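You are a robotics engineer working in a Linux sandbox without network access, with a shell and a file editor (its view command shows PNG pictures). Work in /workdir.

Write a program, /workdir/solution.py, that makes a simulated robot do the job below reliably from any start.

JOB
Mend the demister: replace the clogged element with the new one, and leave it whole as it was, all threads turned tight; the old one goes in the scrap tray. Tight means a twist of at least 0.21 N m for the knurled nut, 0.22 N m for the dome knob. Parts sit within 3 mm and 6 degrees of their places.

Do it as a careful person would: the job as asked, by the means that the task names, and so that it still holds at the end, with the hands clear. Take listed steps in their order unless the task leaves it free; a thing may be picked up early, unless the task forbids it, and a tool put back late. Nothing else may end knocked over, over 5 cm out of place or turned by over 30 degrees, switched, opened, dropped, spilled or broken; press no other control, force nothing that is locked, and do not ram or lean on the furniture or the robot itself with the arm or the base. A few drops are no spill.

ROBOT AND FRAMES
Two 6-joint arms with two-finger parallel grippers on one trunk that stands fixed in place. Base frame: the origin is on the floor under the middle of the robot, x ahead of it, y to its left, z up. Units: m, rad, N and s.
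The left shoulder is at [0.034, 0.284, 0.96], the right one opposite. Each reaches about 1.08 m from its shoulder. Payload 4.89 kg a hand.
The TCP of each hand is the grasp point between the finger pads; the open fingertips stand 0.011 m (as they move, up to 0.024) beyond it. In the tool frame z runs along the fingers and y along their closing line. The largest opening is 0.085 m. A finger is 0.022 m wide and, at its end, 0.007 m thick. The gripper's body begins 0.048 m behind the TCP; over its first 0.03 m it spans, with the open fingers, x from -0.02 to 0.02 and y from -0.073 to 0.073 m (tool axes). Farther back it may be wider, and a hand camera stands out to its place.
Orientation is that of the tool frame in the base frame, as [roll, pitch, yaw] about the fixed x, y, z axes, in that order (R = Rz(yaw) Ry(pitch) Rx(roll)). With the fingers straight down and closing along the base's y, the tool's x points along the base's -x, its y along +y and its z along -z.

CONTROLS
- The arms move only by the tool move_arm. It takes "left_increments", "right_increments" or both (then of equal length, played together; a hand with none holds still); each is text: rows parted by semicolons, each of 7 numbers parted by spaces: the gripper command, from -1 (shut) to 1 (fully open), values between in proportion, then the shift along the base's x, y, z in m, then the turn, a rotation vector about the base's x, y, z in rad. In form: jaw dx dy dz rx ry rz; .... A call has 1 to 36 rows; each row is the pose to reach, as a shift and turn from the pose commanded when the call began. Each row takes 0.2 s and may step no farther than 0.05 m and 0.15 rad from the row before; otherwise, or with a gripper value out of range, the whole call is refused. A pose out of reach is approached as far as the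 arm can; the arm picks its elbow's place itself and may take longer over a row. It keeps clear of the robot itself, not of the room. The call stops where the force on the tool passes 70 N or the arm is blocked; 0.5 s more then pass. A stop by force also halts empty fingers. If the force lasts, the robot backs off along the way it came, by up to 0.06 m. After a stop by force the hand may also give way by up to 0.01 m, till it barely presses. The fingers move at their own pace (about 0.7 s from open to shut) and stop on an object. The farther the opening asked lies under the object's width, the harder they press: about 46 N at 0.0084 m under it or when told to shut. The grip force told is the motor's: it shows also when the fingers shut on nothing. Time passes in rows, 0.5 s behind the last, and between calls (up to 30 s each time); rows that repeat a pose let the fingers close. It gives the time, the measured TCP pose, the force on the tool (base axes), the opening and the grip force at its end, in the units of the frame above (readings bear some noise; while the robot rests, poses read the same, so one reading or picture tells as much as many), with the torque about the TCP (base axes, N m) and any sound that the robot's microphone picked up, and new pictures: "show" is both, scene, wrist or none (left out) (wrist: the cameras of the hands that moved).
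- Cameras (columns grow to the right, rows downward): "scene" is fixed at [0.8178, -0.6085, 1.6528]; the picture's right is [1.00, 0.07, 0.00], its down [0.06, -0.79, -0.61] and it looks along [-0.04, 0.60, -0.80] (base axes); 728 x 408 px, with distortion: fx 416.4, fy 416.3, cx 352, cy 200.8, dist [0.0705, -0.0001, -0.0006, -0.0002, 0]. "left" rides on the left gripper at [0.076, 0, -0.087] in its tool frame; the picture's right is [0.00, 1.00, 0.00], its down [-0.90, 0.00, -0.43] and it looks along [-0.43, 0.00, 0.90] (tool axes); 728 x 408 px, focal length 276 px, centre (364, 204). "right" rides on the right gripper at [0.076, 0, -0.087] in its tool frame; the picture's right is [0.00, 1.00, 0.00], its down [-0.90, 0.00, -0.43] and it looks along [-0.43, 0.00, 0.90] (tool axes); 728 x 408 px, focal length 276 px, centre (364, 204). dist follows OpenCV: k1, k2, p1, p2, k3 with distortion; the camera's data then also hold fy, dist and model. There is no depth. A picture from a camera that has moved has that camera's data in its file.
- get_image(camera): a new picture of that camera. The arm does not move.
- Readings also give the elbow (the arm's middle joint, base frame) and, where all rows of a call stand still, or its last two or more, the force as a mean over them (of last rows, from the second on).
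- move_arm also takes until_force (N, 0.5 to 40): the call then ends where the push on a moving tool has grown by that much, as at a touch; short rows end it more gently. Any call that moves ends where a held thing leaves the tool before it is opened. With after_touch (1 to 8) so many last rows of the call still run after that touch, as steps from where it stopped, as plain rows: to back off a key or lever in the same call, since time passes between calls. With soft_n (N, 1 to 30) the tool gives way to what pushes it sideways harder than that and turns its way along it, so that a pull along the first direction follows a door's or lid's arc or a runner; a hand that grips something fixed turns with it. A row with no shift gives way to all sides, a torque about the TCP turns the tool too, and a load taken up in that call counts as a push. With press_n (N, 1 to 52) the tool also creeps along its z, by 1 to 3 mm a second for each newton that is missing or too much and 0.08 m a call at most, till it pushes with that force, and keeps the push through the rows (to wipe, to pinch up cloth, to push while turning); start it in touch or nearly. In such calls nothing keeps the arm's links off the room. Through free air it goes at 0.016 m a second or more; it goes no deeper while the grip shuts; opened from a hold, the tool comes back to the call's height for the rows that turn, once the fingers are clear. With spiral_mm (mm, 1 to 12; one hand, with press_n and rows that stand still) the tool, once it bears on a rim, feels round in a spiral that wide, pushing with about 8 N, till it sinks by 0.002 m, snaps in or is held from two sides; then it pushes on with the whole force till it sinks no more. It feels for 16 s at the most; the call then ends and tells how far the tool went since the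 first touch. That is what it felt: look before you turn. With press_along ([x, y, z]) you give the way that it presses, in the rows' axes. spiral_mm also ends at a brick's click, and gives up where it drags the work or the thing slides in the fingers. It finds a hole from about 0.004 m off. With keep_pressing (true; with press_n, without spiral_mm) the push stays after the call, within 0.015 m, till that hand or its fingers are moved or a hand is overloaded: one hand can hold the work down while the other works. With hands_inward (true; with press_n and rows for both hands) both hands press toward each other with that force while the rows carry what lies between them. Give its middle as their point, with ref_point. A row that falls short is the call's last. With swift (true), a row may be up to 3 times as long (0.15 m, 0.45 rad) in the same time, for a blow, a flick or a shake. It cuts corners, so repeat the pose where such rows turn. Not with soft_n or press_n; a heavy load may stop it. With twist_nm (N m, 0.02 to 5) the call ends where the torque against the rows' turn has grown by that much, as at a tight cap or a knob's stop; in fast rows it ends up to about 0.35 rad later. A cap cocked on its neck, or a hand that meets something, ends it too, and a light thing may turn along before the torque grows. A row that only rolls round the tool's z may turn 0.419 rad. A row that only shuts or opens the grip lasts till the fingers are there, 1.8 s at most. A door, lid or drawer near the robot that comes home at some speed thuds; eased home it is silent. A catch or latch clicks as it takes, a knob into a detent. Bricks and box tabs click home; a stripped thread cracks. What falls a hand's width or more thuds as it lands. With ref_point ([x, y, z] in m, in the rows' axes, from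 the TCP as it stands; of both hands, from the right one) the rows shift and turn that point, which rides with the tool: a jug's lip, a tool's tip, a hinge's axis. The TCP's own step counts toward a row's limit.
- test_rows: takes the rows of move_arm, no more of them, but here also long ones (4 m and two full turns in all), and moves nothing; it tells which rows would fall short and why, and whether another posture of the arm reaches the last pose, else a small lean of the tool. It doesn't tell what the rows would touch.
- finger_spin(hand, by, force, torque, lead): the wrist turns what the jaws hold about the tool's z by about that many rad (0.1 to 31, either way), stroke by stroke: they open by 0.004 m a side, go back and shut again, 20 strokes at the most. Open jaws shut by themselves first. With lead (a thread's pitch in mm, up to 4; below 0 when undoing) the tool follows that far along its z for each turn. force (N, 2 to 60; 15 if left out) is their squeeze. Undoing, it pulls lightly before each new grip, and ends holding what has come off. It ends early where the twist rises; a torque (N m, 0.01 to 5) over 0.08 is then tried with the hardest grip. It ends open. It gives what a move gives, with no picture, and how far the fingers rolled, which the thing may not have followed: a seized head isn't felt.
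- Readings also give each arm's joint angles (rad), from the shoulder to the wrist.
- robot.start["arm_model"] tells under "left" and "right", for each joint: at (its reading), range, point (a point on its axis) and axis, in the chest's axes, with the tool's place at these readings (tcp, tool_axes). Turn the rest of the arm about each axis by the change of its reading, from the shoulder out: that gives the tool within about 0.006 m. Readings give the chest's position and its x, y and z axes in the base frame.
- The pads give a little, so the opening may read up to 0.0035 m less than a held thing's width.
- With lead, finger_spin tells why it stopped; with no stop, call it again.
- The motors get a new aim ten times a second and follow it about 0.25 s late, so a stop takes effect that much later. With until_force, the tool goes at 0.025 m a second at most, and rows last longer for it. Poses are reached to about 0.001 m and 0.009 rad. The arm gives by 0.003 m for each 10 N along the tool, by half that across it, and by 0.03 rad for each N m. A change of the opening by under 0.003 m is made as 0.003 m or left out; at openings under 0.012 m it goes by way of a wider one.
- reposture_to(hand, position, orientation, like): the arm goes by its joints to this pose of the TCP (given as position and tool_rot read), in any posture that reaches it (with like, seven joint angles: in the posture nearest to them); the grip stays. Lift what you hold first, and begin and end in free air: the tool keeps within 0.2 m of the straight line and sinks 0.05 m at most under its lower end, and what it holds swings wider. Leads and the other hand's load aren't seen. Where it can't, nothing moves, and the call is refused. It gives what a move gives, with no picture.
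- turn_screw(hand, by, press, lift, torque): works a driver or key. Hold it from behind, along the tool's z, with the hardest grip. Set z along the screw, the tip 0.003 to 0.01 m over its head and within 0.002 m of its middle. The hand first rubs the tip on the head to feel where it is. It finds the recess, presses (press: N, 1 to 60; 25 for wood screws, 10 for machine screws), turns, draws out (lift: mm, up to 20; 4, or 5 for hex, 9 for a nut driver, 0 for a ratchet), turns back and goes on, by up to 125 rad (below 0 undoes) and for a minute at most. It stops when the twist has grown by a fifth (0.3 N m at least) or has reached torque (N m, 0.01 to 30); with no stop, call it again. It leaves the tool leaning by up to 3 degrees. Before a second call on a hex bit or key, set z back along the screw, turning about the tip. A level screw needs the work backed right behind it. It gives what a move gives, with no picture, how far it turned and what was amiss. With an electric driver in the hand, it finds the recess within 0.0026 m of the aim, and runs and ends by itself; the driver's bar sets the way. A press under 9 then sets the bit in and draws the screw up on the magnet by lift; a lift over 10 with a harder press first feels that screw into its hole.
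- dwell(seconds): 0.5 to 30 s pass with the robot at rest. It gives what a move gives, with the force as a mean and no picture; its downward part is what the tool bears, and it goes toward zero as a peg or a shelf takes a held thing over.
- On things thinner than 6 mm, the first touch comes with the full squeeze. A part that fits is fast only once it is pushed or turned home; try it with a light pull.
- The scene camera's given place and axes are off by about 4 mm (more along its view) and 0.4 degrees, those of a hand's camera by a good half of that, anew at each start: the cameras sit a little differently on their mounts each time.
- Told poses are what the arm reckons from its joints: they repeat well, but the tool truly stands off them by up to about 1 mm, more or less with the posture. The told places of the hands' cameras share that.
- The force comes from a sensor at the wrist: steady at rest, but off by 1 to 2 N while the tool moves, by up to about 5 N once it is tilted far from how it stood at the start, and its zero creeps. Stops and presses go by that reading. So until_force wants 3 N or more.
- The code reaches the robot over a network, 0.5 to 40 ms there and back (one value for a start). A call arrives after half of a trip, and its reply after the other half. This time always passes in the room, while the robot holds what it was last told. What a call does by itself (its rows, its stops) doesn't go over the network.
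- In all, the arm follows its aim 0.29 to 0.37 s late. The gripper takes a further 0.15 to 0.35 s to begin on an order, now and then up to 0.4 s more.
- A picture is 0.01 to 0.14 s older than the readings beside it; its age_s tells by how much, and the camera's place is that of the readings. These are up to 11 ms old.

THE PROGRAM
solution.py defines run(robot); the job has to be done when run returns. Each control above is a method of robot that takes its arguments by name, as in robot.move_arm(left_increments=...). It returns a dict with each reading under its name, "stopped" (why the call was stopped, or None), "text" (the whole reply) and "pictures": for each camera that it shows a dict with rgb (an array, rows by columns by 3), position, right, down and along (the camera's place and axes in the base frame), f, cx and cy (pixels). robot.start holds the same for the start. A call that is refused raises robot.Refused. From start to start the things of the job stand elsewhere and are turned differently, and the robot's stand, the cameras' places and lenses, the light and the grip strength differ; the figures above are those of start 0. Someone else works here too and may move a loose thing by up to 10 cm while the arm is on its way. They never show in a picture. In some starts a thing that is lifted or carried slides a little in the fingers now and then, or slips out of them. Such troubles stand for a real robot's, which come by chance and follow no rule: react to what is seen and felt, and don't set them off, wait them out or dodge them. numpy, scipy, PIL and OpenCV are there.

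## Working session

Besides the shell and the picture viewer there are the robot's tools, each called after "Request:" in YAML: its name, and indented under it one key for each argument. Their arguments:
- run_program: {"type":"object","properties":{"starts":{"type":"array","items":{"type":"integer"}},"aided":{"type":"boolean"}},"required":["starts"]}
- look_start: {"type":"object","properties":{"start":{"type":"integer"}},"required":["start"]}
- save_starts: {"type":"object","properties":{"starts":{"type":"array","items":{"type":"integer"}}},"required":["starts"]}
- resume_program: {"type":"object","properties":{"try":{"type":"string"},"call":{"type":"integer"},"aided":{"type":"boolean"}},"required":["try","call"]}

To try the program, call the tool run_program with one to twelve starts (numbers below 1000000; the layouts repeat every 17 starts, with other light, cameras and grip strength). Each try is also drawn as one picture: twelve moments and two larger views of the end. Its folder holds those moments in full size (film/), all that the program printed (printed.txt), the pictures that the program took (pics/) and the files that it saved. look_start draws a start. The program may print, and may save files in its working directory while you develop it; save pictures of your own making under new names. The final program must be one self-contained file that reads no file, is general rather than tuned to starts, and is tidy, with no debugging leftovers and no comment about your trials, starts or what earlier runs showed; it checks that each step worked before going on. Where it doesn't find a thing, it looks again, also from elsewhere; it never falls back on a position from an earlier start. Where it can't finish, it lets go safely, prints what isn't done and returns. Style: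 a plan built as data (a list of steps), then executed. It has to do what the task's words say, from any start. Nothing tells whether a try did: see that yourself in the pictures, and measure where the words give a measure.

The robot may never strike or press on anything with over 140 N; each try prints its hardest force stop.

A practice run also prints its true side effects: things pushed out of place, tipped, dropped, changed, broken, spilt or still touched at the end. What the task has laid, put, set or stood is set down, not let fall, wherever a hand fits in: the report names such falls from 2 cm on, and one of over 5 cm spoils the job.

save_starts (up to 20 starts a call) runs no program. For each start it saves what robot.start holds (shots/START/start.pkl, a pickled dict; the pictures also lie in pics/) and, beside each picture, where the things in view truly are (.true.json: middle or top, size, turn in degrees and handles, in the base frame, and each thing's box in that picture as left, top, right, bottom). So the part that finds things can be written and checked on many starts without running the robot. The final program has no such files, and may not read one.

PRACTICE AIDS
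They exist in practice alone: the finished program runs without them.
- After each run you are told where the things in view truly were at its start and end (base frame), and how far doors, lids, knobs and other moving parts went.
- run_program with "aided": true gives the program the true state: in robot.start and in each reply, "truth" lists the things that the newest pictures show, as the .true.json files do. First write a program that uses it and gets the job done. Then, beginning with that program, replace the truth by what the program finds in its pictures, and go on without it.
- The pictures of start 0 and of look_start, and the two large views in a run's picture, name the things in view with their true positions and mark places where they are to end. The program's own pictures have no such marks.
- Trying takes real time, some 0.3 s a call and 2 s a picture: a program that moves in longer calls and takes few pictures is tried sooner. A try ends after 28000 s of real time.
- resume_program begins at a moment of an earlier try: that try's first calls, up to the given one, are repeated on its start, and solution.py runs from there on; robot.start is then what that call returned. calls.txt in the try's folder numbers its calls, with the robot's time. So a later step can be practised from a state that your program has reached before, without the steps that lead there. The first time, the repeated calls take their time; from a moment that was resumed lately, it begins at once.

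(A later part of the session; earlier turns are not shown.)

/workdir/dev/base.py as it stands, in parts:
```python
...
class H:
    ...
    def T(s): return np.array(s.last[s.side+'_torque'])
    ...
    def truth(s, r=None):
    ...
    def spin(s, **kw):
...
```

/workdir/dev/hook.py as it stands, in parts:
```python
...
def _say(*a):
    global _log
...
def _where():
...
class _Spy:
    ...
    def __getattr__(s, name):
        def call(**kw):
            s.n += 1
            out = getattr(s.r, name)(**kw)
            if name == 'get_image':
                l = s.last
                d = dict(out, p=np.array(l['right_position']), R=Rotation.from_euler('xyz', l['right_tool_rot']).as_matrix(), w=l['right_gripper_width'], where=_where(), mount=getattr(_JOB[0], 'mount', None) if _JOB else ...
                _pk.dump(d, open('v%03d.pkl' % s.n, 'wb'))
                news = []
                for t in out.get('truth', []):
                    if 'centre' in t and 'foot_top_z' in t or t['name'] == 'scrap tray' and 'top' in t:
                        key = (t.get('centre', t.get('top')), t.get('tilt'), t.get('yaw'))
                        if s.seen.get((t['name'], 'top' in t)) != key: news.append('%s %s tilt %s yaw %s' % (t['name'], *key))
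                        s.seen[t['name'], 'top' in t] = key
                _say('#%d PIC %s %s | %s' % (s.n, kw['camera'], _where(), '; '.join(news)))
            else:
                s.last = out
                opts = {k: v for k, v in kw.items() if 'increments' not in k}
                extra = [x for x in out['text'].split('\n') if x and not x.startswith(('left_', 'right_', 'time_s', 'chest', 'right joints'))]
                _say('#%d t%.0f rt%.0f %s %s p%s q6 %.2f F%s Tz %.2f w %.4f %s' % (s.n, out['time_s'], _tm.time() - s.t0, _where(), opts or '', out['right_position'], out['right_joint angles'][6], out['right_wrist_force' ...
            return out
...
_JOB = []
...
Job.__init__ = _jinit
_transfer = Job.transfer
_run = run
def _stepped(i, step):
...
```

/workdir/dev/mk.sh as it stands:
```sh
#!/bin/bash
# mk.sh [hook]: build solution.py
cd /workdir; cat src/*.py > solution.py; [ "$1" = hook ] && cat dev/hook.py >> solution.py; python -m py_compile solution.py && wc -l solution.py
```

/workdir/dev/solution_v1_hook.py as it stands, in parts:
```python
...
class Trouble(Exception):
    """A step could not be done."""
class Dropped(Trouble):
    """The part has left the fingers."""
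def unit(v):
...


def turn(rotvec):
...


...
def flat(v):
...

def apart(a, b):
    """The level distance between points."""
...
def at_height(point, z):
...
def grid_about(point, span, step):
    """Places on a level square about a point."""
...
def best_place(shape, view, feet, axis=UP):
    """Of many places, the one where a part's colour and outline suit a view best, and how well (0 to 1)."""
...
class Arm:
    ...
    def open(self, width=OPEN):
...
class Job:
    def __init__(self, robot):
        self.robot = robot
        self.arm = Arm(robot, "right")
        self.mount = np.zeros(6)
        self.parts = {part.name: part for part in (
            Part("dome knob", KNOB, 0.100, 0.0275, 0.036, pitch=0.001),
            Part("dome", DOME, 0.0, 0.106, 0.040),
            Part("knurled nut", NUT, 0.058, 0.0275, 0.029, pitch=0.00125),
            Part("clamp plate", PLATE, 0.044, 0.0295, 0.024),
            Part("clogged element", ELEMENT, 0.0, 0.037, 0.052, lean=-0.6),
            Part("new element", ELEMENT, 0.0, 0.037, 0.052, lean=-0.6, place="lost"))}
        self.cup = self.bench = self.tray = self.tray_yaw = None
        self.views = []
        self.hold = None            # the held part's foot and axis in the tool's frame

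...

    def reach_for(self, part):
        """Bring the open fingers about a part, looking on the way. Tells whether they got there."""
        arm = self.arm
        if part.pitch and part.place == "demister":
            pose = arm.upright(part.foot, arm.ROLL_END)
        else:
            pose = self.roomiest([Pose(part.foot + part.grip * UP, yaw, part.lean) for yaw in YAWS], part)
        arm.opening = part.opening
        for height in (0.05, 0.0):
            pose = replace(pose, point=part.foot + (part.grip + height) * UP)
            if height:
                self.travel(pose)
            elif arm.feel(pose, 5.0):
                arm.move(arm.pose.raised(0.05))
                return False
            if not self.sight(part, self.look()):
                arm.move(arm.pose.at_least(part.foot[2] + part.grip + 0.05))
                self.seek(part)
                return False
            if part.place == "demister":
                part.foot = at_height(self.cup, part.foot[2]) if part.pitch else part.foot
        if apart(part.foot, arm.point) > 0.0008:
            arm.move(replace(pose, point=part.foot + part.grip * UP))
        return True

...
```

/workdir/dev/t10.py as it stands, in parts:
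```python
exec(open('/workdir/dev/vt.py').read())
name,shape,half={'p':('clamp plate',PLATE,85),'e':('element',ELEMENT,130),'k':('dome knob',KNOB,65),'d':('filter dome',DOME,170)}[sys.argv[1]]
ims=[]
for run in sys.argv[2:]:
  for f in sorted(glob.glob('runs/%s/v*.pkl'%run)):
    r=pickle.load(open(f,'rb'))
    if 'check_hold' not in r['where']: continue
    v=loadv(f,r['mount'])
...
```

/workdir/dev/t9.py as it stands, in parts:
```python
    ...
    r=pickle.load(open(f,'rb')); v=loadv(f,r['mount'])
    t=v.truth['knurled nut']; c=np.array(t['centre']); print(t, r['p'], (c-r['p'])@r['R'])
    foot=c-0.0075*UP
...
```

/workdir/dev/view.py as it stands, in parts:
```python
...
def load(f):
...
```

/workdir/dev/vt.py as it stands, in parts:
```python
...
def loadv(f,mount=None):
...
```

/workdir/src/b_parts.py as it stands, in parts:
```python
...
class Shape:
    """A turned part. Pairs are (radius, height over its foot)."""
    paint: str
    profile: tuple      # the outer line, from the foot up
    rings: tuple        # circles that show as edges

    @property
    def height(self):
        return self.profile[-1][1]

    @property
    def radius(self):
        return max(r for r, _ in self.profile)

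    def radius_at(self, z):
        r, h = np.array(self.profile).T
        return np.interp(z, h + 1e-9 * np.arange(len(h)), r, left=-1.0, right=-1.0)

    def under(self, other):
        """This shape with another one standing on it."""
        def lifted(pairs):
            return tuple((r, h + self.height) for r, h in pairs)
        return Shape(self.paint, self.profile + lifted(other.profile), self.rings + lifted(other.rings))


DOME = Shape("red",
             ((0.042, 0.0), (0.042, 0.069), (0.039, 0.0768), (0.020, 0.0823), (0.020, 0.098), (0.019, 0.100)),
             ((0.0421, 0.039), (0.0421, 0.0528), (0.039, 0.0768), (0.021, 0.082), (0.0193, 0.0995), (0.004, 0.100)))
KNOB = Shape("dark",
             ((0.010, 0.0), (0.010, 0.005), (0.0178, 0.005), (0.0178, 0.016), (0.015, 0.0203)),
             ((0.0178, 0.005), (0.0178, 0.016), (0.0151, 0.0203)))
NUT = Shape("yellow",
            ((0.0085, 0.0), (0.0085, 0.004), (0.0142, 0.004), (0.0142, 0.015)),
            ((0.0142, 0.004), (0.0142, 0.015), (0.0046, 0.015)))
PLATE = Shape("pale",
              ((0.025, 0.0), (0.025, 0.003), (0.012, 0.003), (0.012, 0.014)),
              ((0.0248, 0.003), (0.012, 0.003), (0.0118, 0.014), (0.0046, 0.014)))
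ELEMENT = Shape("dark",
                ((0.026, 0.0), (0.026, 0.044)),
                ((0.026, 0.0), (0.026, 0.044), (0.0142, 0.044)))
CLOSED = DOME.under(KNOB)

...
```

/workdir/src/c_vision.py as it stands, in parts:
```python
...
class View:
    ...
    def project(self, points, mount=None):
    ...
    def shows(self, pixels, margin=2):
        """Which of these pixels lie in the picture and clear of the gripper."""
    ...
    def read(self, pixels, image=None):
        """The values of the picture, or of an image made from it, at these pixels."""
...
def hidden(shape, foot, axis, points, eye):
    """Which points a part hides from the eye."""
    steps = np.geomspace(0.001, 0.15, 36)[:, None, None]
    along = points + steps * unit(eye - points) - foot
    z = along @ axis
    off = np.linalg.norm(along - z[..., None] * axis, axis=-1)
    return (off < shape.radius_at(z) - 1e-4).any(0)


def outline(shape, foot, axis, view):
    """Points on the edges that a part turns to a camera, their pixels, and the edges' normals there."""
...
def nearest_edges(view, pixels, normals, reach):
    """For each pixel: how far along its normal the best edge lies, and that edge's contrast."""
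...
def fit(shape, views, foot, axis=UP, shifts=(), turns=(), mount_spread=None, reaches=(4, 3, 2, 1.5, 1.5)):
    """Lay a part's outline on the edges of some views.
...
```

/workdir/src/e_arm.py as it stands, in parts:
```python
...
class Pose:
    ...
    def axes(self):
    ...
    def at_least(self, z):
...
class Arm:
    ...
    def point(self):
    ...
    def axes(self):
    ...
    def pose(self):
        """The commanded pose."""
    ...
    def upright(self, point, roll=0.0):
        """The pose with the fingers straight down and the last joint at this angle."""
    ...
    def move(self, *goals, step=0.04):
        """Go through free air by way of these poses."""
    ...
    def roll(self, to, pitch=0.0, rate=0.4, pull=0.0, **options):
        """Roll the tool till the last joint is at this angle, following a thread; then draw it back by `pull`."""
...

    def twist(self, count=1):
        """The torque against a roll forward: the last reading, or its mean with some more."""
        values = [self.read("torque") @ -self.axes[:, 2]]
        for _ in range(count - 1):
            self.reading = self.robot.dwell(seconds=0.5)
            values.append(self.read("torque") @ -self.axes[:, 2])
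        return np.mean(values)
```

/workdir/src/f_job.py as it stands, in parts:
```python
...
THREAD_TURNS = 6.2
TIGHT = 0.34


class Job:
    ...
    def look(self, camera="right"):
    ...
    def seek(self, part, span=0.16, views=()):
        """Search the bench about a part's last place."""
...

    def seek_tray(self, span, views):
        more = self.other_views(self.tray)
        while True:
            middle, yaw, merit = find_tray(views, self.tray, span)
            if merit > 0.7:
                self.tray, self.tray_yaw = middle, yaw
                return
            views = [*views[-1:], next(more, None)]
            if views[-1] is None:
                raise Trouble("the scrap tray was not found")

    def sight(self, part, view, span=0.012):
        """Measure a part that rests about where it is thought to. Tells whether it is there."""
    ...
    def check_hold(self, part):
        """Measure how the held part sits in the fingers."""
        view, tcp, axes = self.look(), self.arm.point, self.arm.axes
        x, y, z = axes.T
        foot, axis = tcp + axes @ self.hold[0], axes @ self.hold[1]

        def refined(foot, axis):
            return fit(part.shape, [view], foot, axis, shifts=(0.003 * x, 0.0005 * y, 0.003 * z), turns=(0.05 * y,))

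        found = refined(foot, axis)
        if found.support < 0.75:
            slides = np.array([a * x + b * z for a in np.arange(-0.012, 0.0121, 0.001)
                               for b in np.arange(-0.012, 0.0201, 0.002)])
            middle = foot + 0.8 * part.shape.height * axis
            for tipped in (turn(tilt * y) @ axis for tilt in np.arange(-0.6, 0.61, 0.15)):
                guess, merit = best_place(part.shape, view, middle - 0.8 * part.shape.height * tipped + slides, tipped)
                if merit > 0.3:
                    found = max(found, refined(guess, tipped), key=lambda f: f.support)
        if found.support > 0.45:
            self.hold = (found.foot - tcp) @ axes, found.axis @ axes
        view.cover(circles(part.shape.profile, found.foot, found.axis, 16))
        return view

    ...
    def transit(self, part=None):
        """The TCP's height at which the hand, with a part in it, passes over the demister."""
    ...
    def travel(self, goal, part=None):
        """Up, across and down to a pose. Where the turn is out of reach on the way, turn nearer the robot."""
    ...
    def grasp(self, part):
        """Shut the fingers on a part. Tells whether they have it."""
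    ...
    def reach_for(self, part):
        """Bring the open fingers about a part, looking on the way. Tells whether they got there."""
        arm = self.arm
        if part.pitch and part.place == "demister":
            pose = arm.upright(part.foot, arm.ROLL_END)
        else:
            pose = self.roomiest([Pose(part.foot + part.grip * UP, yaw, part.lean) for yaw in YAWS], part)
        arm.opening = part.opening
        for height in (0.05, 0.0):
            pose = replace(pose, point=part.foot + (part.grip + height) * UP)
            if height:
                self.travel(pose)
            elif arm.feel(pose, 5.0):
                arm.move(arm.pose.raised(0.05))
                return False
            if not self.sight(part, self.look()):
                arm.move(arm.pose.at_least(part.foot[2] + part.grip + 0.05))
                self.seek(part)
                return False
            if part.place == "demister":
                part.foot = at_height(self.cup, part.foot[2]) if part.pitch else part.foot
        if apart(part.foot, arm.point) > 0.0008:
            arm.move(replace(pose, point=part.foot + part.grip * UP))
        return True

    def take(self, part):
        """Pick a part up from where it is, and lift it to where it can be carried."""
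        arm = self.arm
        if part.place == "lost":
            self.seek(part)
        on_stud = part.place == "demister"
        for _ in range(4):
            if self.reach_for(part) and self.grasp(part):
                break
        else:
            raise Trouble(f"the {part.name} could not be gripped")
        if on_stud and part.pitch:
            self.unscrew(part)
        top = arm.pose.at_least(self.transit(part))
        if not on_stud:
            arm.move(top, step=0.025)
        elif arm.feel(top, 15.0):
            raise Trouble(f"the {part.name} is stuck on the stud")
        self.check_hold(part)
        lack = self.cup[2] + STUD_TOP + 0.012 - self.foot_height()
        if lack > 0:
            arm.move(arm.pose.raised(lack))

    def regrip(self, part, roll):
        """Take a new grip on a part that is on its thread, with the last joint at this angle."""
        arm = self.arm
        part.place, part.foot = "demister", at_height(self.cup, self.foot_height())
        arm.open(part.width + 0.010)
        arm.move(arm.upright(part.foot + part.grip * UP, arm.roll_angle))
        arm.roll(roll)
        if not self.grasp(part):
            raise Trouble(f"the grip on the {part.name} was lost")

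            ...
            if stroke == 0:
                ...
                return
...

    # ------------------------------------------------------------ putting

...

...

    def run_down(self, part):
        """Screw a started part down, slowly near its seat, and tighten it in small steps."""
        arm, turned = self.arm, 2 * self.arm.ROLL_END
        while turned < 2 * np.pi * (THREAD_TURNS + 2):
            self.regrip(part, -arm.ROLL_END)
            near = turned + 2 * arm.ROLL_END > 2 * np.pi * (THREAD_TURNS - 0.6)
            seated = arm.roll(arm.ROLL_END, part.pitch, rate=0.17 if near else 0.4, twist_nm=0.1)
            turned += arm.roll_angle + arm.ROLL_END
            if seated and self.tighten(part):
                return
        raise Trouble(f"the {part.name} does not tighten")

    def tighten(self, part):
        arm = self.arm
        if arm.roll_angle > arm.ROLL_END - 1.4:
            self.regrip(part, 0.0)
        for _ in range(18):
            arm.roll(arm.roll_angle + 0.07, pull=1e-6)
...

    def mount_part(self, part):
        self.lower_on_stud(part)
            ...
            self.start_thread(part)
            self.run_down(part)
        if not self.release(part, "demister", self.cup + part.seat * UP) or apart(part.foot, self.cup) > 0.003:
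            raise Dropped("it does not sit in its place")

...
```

View /workdir/pics/m.png

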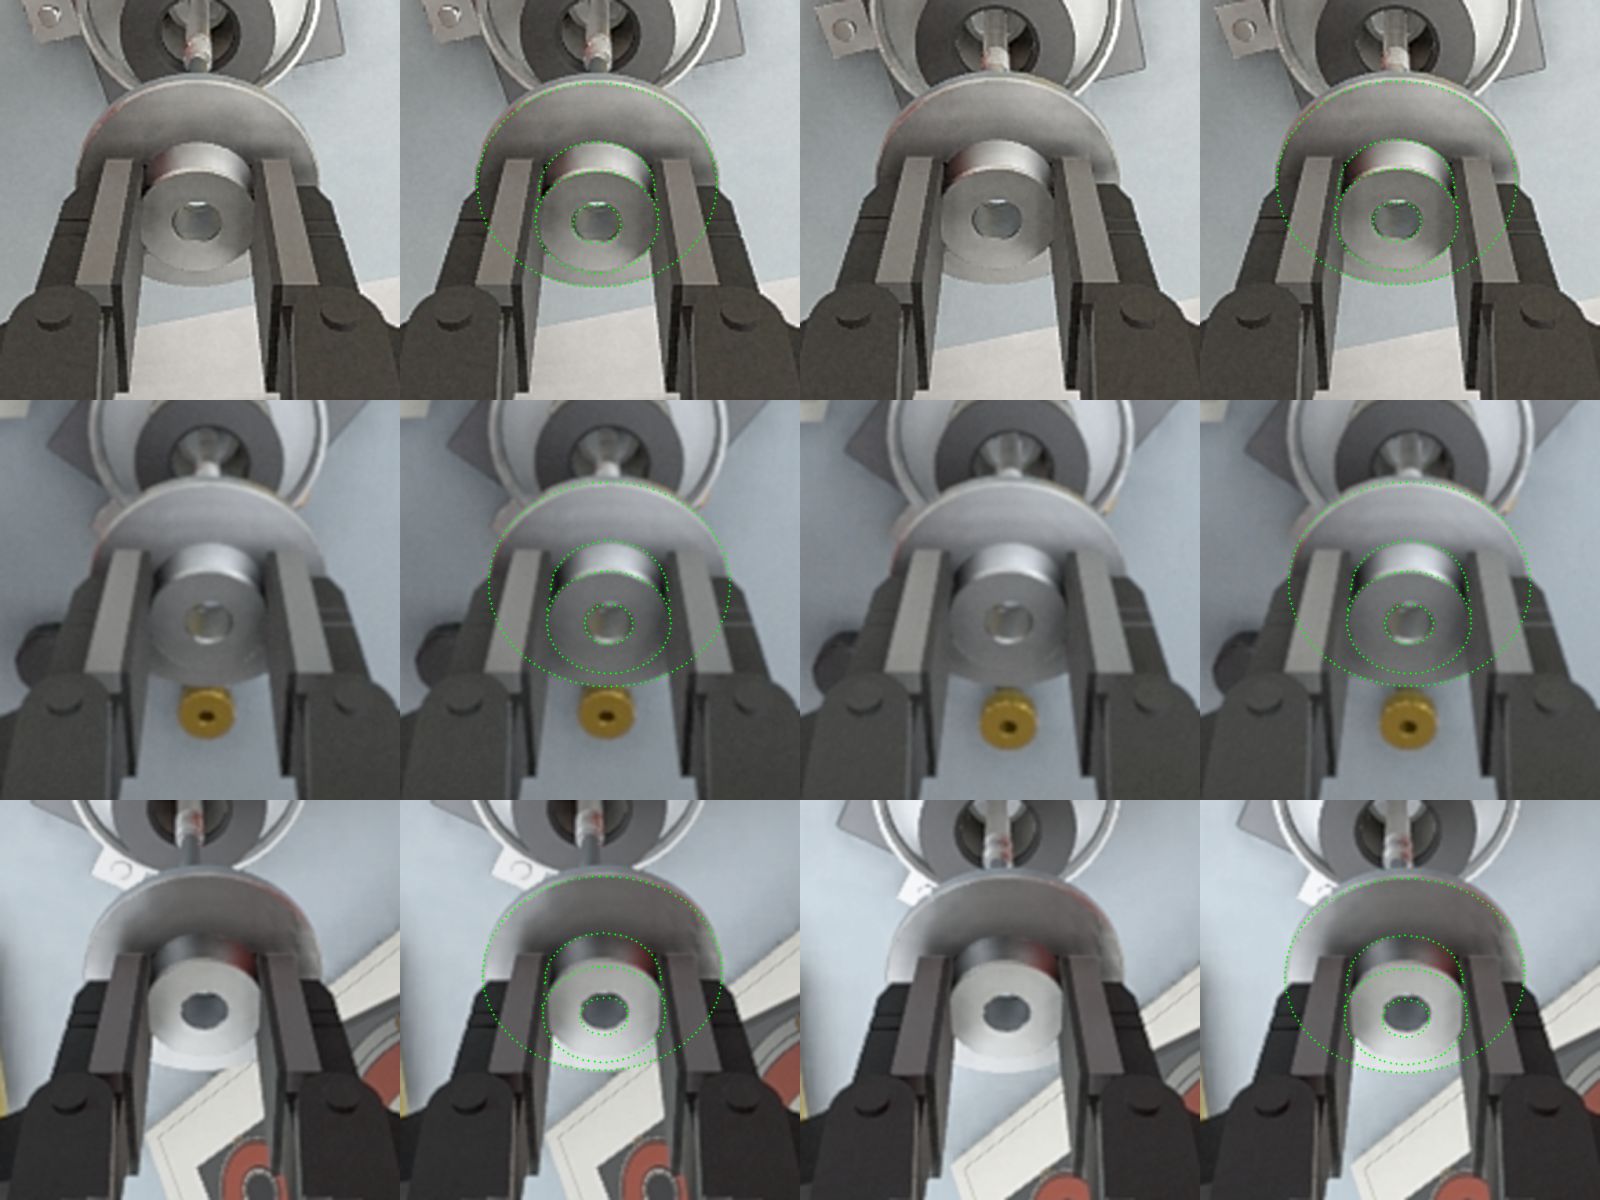

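```bash
cd /workdir && cat dev/t3.py; python dev/t10.py e 012_start36 012_start38 012_start45
```

```text
exec(open('/workdir/dev/vt.py').read())
MS=np.array([.003]*3+[.005]*3)
rings=np.array([(0.0424,0.0397),(0.0421,0.0536),(0.0393,0.0777),(0.0211,0.0828),(0.0192,0.1),(0.01785,0.1052),(0.0181,0.1165),(0.0153,0.121)])
def mk(rings):
    r=[tuple(x) for x in rings]
    return Shape(((0.042,0),(0.042,0.070),r[2],r[3],(0.02,0.0835),(0.02,0.099),(0.019,0.1),(0.01,0.1),(0.01,r[5][1]),r[5],r[6],(0.017,0.117),(0.017,0.118),r[7]),tuple(r))
D=[]
for d in sorted(glob.glob('runs/006_*')):
    vs=[loadv(f'{d}/k{i}.pkl') for i in range(5)]
    c=np.array(vs[0].truth['filter dome']['centre'])-[0,0,0.05]
    F=fit(mk(rings),vs,c,shifts=np.eye(3)*0.01,mount_spread=MS,reaches=(10,8,6,4,3,2,2,1.5,1.5))
    D.append([vs,F.foot,F.mount,c])
N=len(D); K=len(rings)
for it in range(8):
    S=mk(rings); n=2*K+9*N; A=np.zeros((n,n)); b=np.zeros(n); res=[]
    for i,(vs,foot,mount,c) in enumerate(D):
        for v in vs:
            v.set_mount(mount)
            P,px,nn=outline(S,foot,UP,v); o,ct=nearest_edges(v,px,nn,2)
            J=np.zeros((len(P),n)); rad=unit(flat(P-foot))
            def dd(dp=0,dm=None): return ((v.project(P+dp,None if dm is None else mount+dm)-px)*nn).sum(1)/1e-5
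            for k in range(K):
                m=np.abs(P[:,2]-foot[2]-rings[k,1])<1e-7
                J[m,2*k]=dd(1e-5*rad)[m]; J[m,2*k+1]=dd(1e-5*UP)[m]
            for j in range(3): J[:,2*K+9*i+j]=dd(1e-5*np.eye(3)[j])
            for j in range(6): J[:,2*K+9*i+3+j]=dd(0,1e-5*np.eye(6)[j])
            w=ct**2/(ct**2+64)/(1+(o/0.5)**2)*0.3
            A+=J.T@(J*w[:,None]); b+=J.T@(w*o); res.append(o)
        s=slice(2*K+9*i+3,2*K+9*i+9); A[s,s]+=np.diag(1/MS**2); b[s]-=mount/MS**2
        s=slice(2*K+9*i,2*K+9*i+3); sg=np.array([.001,.001,.0005]); A[s,s]+=np.diag(1/sg**2); b[s]-=(foot-c)/sg**2
    A[:2*K,:2*K]+=np.eye(2*K)*1e5
    A[2*K-1,2*K-1]+=1e10
    x=np.linalg.solve(A,b); rings=rings+x[:2*K].reshape(K,2)
    for i,e in enumerate(D): e[1]=e[1]+x[2*K+9*i:2*K+9*i+3]; e[2]=e[2]+x[2*K+9*i+3:2*K+9*i+9]
    print(it,np.median(abs(np.concatenate(res))),np.mean([e[2] for e in D],0)*1000,np.mean([e[1]-e[3] for e in D],0)*1000)
print(rings*1000)
for e in D: print((e[1]-e[3])*1000,e[2]*1000)
runs/012_start36/v169.pkl 0 [ 0.224  -0.7792  0.253 ] [ 0.5465  0.0005 -0.8375] 0.97
runs/012_start36/v171.pkl 0 [ 0.6324 -1.0498  0.1746] [ 0.5403  0.0013 -0.8415] 0.95
runs/012_start36/v173.pkl 2 [ 0.0107 -1.0421  0.0293] [ 0.5301  0.0005 -0.8479] 0.99
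runs/012_start38/v175.pkl 0 [-0.6211  1.6401  0.9762] [ 0.5835 -0.0013 -0.8121] 0.99
runs/012_start38/v177.pkl 0 [0.2781 1.6083 1.0299] [ 0.5828 -0.0013 -0.8126] 0.98
runs/012_start38/v179.pkl 0 [0.1991 1.824  1.024 ] [ 0.5827 -0.0013 -0.8127] 0.99
runs/012_start45/v179.pkl 0 [-0.4276 -1.4132  1.685 ] [ 0.5311  0.0047 -0.8473] 0.96
runs/012_start45/v181.pkl 2 [ 2.5763 -0.2924  0.2432] [ 0.4646  0.0031 -0.8855] 0.41
runs/012_start45/v183.pkl 3 [ 2.0846 -0.2608  0.1015] [ 0.4601  0.0014 -0.8879] 0.39
```

View /workdir/pics/m.png

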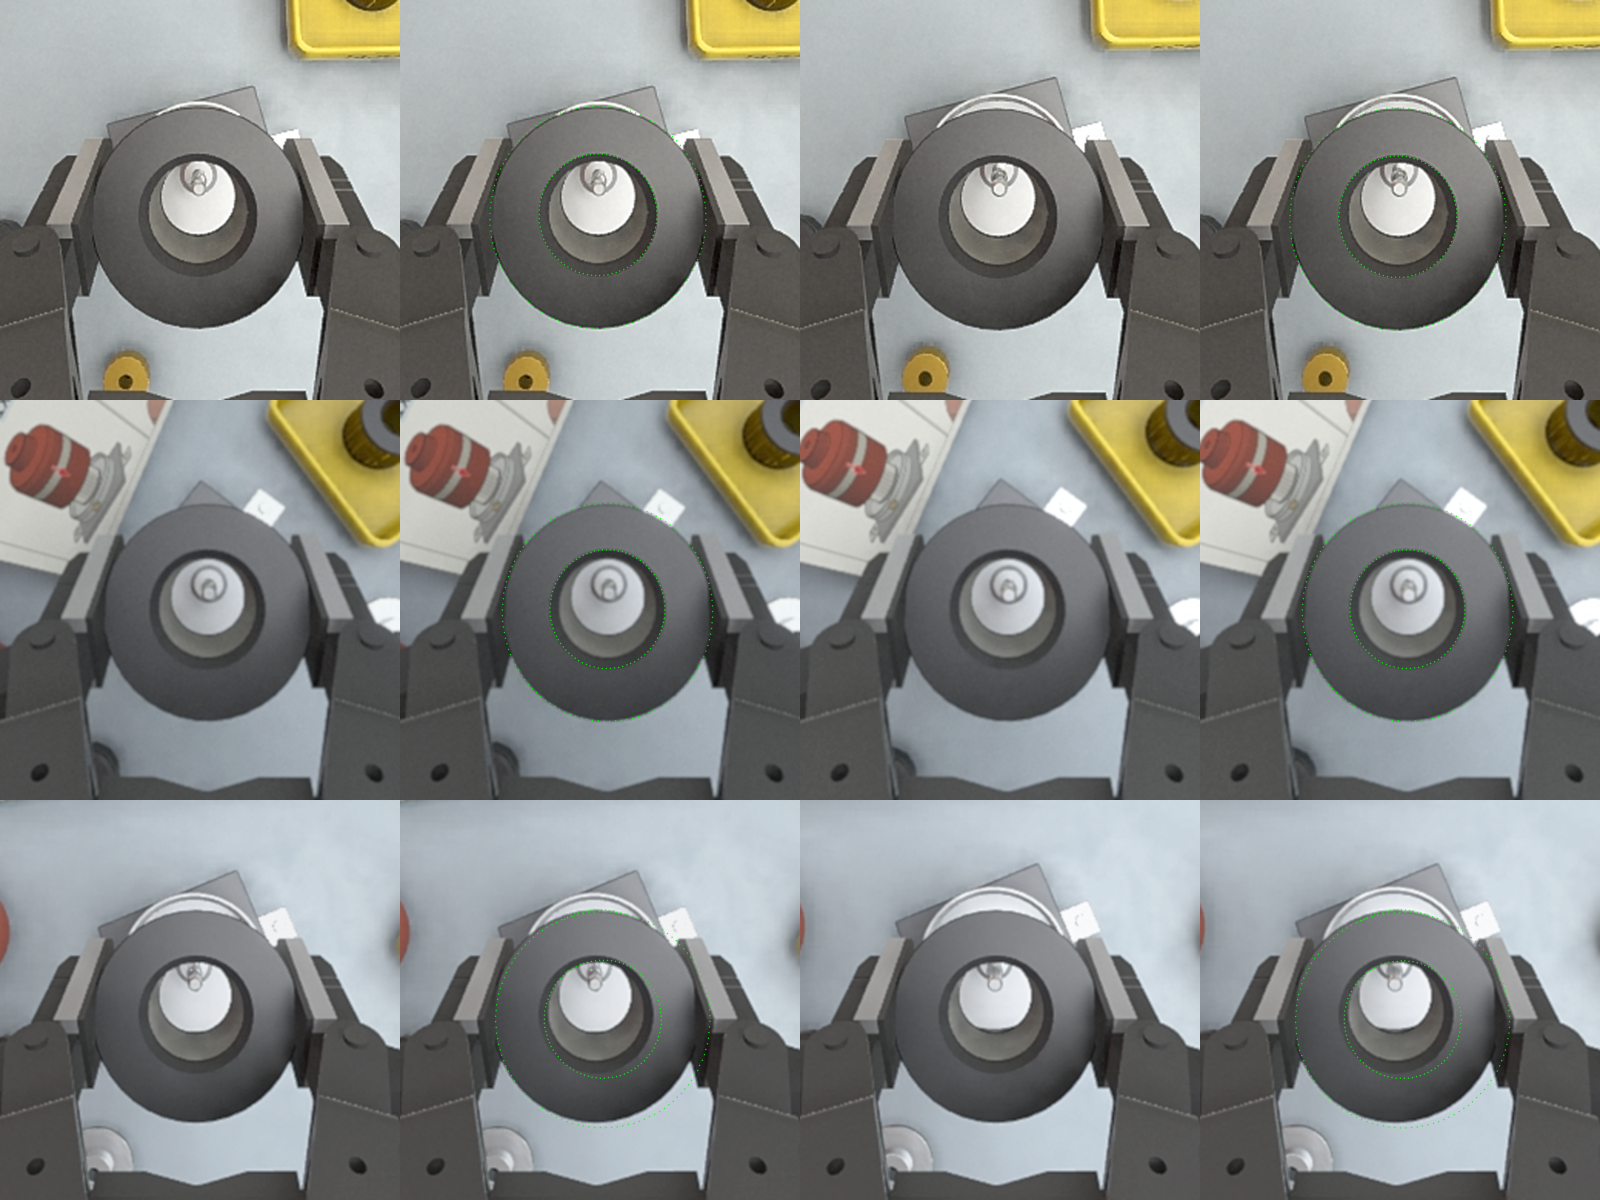

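```bash
cd /workdir && python - <<'EOF'
import re
p='src/b_parts.py'; s=open(p).read()
s=s.replace("""    rings: tuple        # circles that show as edges
""","""    rings: tuple        # circles that show as edges
    bore: float = 0.0   # the radius of the hole through it
""")
open(p,'w').write(s)
p='src/c_vision.py'; s=open(p).read()
s=s.replace("return (off < shape.radius_at(z) - 1e-4).any(0)","return ((off < shape.radius_at(z) - 1e-4) & (off > shape.bore + 1e-4)).any(0)")
open(p,'w').write(s)
EOF
cat > dev/t11.py <<'EOF'
exec(open('/workdir/dev/vt.py').read())
key=sys.argv[1]
names,base,W,rings,bore={
 'p':(['clamp plate'],PLATE,.023,[(0.025,0.0003),(0.0248,0.003),(0.012,0.003),(0.0118,0.014),(0.0046,0.014)],0.0046),
 'e':(['element','clogged element'],ELEMENT,.051,[(0.026,0.0),(0.026,0.044),(0.0142,0.044),(0.0127,0.0415),(0.0127,0.002)],0.0127),
 'n':(['knurled nut'],NUT,.028,[(0.0142,0.004),(0.0142,0.0147),(0.0045,0.015)],0.0045),
 'k':(['dome knob'],KNOB,.0355,list(KNOB.rings),0),
 'd':(['filter dome'],DOME,.039,list(DOME.rings),0)}[key]
rings=np.array(rings); r0=rings.copy()
def mk(rings): return replace(base,rings=tuple(tuple(x) for x in rings),bore=bore+0.0003 if bore else 0)
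D=[]
for run in sys.argv[2:]:
  for f in sorted(glob.glob('runs/%s/v*.pkl'%run)):
    r=pickle.load(open(f,'rb'))
    if not any(w in r['where'] for w in('check_hold','reach_for','release')): continue
    v=loadv(f,r['mount'])
    for name in names:
        t=v.truth.get(name)
        if not t or np.linalg.norm(np.array(t['centre'])-r['p'])>0.11 or apart(np.array(t['centre']),r['p'])>0.01: continue
        if 'check_hold' in r['where'] and abs(r['w']-W)>0.003: continue
        if 'check_hold' not in r['where'] and abs(r['w']-W-0.017)>0.003: continue
        foot=np.array(t['centre'])-base.height/2*UP; y=r['R'][:,1]
        best=None
        for tilt in ([0] if t['tilt']==0 else [-np.radians(t['tilt']),np.radians(t['tilt'])]):
            ax=turn(tilt*y)@UP; f0=np.array(t['centre'])-base.height/2*ax
            g,m=best_place(mk(rings),v,grid_about(f0,0.003,0.0005),ax)
            if g is None: continue
            ft=fit(mk(rings),[v],g,ax,shifts=np.diag([.002,.002,.001]))
            if best is None or ft.support>best[0].support: best=ft,f0
        if best and best[0].support>0.5: D.append([v,best[0].foot,best[0].axis,best[1],y,f,best[0].axis.copy()])
N=len(D); K=len(rings); print(N)
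for it in range(8):
    S=mk(rings); n=2*K+4*N; A=np.zeros((n,n)); b=np.zeros(n); res=[]; per=[[] for _ in range(K)]
    for i,(v,foot,ax,c,y,f,ax0) in enumerate(D):
        P,px,nn=outline(S,foot,ax,v); ok=v.shows(px,6); P,px,nn=P[ok],px[ok],nn[ok]; o,ct=nearest_edges(v,px,nn,2.5)
        J=np.zeros((len(P),n)); h=(P-foot)@ax; rv=P-foot-h[:,None]*ax; rad=unit(rv); rr=np.linalg.norm(rv,axis=1)
        def dd(dp): return ((v.project(P+dp)-px)*nn).sum(1)/1e-5
        w=ct**2/(ct**2+64)/(1+(o/0.6)**2)*0.3
        for k in range(K):
            m=(np.abs(h-rings[k,1])<1e-7)&(np.abs(rr-rings[k,0])<1e-7)
            J[m,2*k]=dd(1e-5*rad)[m]; J[m,2*k+1]=dd(1e-5*ax)[m]; per[k]+=list((abs(o[m])<0.9)&(ct[m]>4))
        for j in range(3): J[:,2*K+4*i+j]=dd(1e-5*np.eye(3)[j])
        J[:,2*K+4*i+3]=dd(1e-5*np.cross(y,P-foot))
        A+=J.T@(J*w[:,None]); b+=J.T@(w*o); res.append(o)
        s=slice(2*K+4*i,2*K+4*i+4); sg=np.array([.0015,.0015,.001,.012]); A[s,s]+=np.diag(1/sg**2); b[s]-=np.r_[foot-c,np.cross(ax0,ax)@y]/sg**2
    A[:2*K,:2*K]+=np.eye(2*K)*4e6; b[:2*K]-=4e6*(rings-r0).ravel()
    x=np.linalg.solve(A,b); rings=rings+x[:2*K].reshape(K,2)
    for i,e in enumerate(D): e[1]=e[1]+x[2*K+4*i:2*K+4*i+3]; e[2]=turn(x[2*K+4*i+3]*e[4])@e[2]
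print(np.median(abs(np.concatenate(res))),np.mean([e[1]-e[3] for e in D],0)*1000,np.std([e[1]-e[3] for e in D],0)*1000,np.std([np.cross(e[6],e[2])@e[4] for e in D]))
for r,p in zip(rings,per): print(r*1000,len(p),'%.2f'%np.mean(p))
EOF
for k in p e n k d; do echo == $k; python dev/t11.py $k 012_start34 012_start36 012_start38 012_start45; done
```

```text
== p
33
0.32880939543247223 [-0.7991  0.0344 -0.119 ] [0.6826 1.3584 0.5703] 0.004487911332174688
[24.5429 -0.3055] 938 0.69
[24.8356  2.9568] 2890 0.85
[11.7002  3.5854] 629 0.82
[11.5178 13.4891] 1558 0.79
[ 4.4943 13.6105] 793 0.79
== e
36
0.12564684450626373 [-0.6063  0.2241 -0.0325] [0.4164 1.3415 0.606 ] 0.0031292701753951784
[26.  0.] 0 nan
[25.7085 43.7007] 3057 0.97
[14.1081 44.6488] 2893 0.98
[12.2479 40.331 ] 2513 0.91
[12.3034  2.5154] 2388 0.83
== n
34
0.29075540602207184 [-0.4899  0.3212 -0.1025] [0.638  1.1365 0.384 ] 0.004131999945821099
[14.2563  3.8475] 1079 0.89
[14.1001 14.6376] 2048 0.88
[ 4.3502 14.3296] 816 0.93
== k
39
0.30075812339782715 [-0.3844  0.361   0.0137] [0.5631 1.1146 0.5237] 0.0028938226797373084
[17.8748  5.2621] 1573 0.91
[17.7545 16.1808] 2407 0.87
[15.0944 19.9972] 2887 0.75
== d
42
0.15305258333683014 [-0.5707  0.3068 -0.1541] [0.6799 1.2645 0.465 ] 0.0022953594276815107
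[42.2312 38.9488] 1780 0.93
[41.9327 52.472 ] 1656 0.97
[39.0677 76.7248] 3707 0.91
[20.9853 81.8505] 2007 0.96
[19.1777 99.1082] 1858 0.73
[ 3.8214 99.3759] 283 0.66
numpy/_core/fromnumeric.py:3860: RuntimeWarning: Mean of empty slice.
  return _methods._mean(a, axis=axis, dtype=dtype,
numpy/_core/_methods.py:144: RuntimeWarning: invalid value encountered in scalar divide
  ret = ret.dtype.type(ret / rcount)
```

```bash
cd /workdir && python - <<'EOF'
p='src/b_parts.py'; s=open(p).read()
a=s.index('DOME = Shape'); b=s.index('CLOSED =')
s=s[:a]+'''DOME = Shape("red",
             ((0.042, 0.0), (0.042, 0.069), (0.039, 0.0768), (0.020, 0.0823), (0.020, 0.098), (0.019, 0.100)),
             ((0.0421, 0.039), (0.0421, 0.0528), (0.039, 0.0768), (0.021, 0.082), (0.0193, 0.0995), (0.004, 0.100)))
KNOB = Shape("dark",
             ((0.010, 0.0), (0.010, 0.005), (0.0178, 0.005), (0.0178, 0.016), (0.015, 0.0203)),
             ((0.0178, 0.005), (0.0178, 0.016), (0.0151, 0.0203)))
NUT = Shape("yellow",
            ((0.0085, 0.0), (0.0085, 0.004), (0.0141, 0.004), (0.0141, 0.0146)),
            ((0.0142, 0.0039), (0.0141, 0.0146), (0.0044, 0.0144)), bore=0.0046)
PLATE = Shape("pale",
              ((0.0246, 0.0), (0.0246, 0.003), (0.0116, 0.003), (0.0116, 0.0136)),
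              ((0.0246, 0.0), (0.0248, 0.003), (0.0117, 0.0035), (0.0116, 0.0136), (0.0045, 0.0137)), bore=0.0047)
ELEMENT = Shape("dark",
                ((0.0257, 0.0), (0.0257, 0.0437)),
                ((0.0257, 0.0003), (0.0257, 0.0437), (0.0141, 0.0445), (0.0123, 0.0404), (0.0123, 0.0025)), bore=0.013)
'''+s[b:]
open(p,'w').write(s)

p='src/e_arm.py'; s=open(p).read()
a=s.index('    def twist(self')
s=s[:a]+'''    def spin(self, by, torque, pitch):
        """Screw on in the wrist's own short strokes, and end open. Tells whether the torque was reached."""
        self.reading = self.robot.finger_spin(hand=self.side, by=by, torque=torque, lead=1000 * pitch)
        self.aim_point, self.aim_axes, self.held_width = self.point, self.axes, None
        self.opening = self.width
        return "torque asked for" in (self.reading["stopped"] or "")
'''
open(p,'w').write(s)

p='src/f_job.py'; s=open(p).read()
s=s.replace("TIGHT = 0.34\n","")
s=s.replace("""        def refined(foot, axis):
            return fit(part.shape, [view], foot, axis, shifts=(0.003 * x, 0.0005 * y, 0.003 * z), turns=(0.05 * y,))

        found = refined(foot, axis)
        if found.support < 0.75:
""","""        def refined(foot, axis, spread=0.05):
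            return fit(part.shape, [view], foot, axis, shifts=(0.002 * x, 0.0005 * y, 0.002 * z), turns=(spread * y,))

        def better(old, new):
            return new if new.support > old.support + 0.08 else old

        found = better(refined(foot, axis, 0.002), refined(foot, axis))
        if found.support < 0.7:
""")
s=s.replace("""                    found = max(found, refined(guess, tipped), key=lambda f: f.support)
""","""                    found = better(found, refined(guess, tipped))
""")
s=s.replace("pose = arm.upright(part.foot, arm.ROLL_END)","pose = arm.upright(part.foot, np.pi / 2 - arm.ROLL_END)")
a=s.index('    def regrip('); b=s.index('    # ------------------------------------------------------------ putting')
s=s[:a]+'''    def centre_on_grip(self):
        """A grip on a part that is on its thread draws the hand onto the stud's axis; note where that is."""
        line = unit(flat(self.arm.axes[:, 1]))
        self.cup = self.cup + np.clip((self.arm.point - self.cup) @ line, -0.002, 0.002) * line

    def regrip(self, part, roll):
        """Take a new grip on a part that is on its thread, with the last joint at this angle."""
        arm = self.arm
        part.place, part.foot, part.axis = "demister", at_height(self.cup, part.foot[2]), UP
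        arm.open(part.width + 0.010)
        arm.move(arm.upright(part.foot + part.grip * UP, arm.roll_angle))
        arm.roll(roll)
        if not self.grasp(part):
            raise Trouble(f"the grip on the {part.name} was lost")
        self.centre_on_grip()

    def stroke(self, part, to, **options):
        """Turn a part along its thread, and keep count of its height. Tells whether the twist stopped it."""
        angle = self.arm.roll_angle
        stopped = self.arm.roll(to, part.pitch, **options)
        part.foot = part.foot - part.pitch * (self.arm.roll_angle - angle) / (2 * np.pi) * UP
        return stopped

    def unscrew(self, part):
        """Undo a part stroke by stroke, till it follows a light pull."""
        arm = self.arm
        self.centre_on_grip()
        for stroke in range(11):
            gap = arm.point[2] - part.foot[2]
            self.stroke(part, -arm.ROLL_END, rate=0.4 if stroke else 0.1, pull=0.0025)
            if arm.point[2] - part.foot[2] > gap + 0.0015:
                return
            self.regrip(part, arm.ROLL_END)
        raise Trouble(f"the {part.name} does not come off")

'''+s[b:]
a=s.index('    def run_down('); b=s.index('    def mount_part(')
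s=s[:a]+'''    def run_down(self, part):
        """Screw a started part down in long strokes, till it is near its seat."""
        part.foot = self.cup + (part.seat + (THREAD_TURNS - self.arm.ROLL_END / np.pi) * part.pitch) * UP
        while part.foot[2] > self.cup[2] + part.seat + 1.2 * part.pitch:
            self.regrip(part, -self.arm.ROLL_END)
            if self.stroke(part, self.arm.ROLL_END, twist_nm=0.12):
                break
        self.regrip(part, -1.0)

    def tighten(self, part):
        """Turn a part onto its seat and tight. The pads may slip short of the highest torque; the lowest will do."""
        if not any(self.arm.spin(10.0, 0.12, part.pitch) for _ in range(2)):
            raise Trouble(f"the {part.name} does not come to its seat")
        if not any(self.arm.spin(1.2, torque, part.pitch) for torque in (0.36, 0.33, 0.30, 0.27)):
            raise Trouble(f"the {part.name} does not tighten")

'''+s[b:]
s=s.replace("            self.run_down(part)\n","            self.run_down(part)\n            self.tighten(part)\n")
s=s.replace('''        if part.place == "lost":
            self.seek(part)
''','''        if part.place == "lost" and not self.seek_on_stud(part):
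            self.seek(part)
''')
s=s.replace('''    def seek_tray(self''','''    def seek_on_stud(self, part):
        """See whether a part that got away over the demister has slid down the stud."""
        if apart(part.foot, self.cup) > 0.03:
            return False
        last, part.foot, part.axis = part.foot, self.cup + (part.seat + THREAD_TURNS * part.pitch) * UP, UP
        self.travel(self.arm.pose.at_least(self.transit(part)))
        if self.sight(part, self.look(), 0.004):
            part.place = "demister"
            return True
        part.foot = last
        return False

    def seek_tray(self''')
open(p,'w').write(s)

p='dev/hook.py'; s=open(p).read()
s=s.replace("Tz %.2f w %.4f %s' %","Tz %.2f w %.4f g%.0f %s' %").replace("out['right_gripper_width'], ' / '","out['right_gripper_width'], out['right_finger_force'], ' / '")
s=s.replace("_transfer = Job.transfer\n","""_dinit = Dropped.__init__
def _dropped(s, *a):
    _dinit(s, *a); _say('!!!! DROPPED', a, _where())
    r = _JOB[0].robot; r.get_image(camera='scene'); r.get_image(camera='right')
Dropped.__init__ = _dropped
""")
open(p,'w').write(s)
EOF
grep -n "fingers rolled" -B12 runs/013_start2/printed.txt | head -0; python - <<'EOF'
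import re
print(open('/workdir/runs/003_start2/printed.txt').read().count('stop it has come off'))
EOF
dev/mk.sh hook
```

```text
1
1207 solution.py
```

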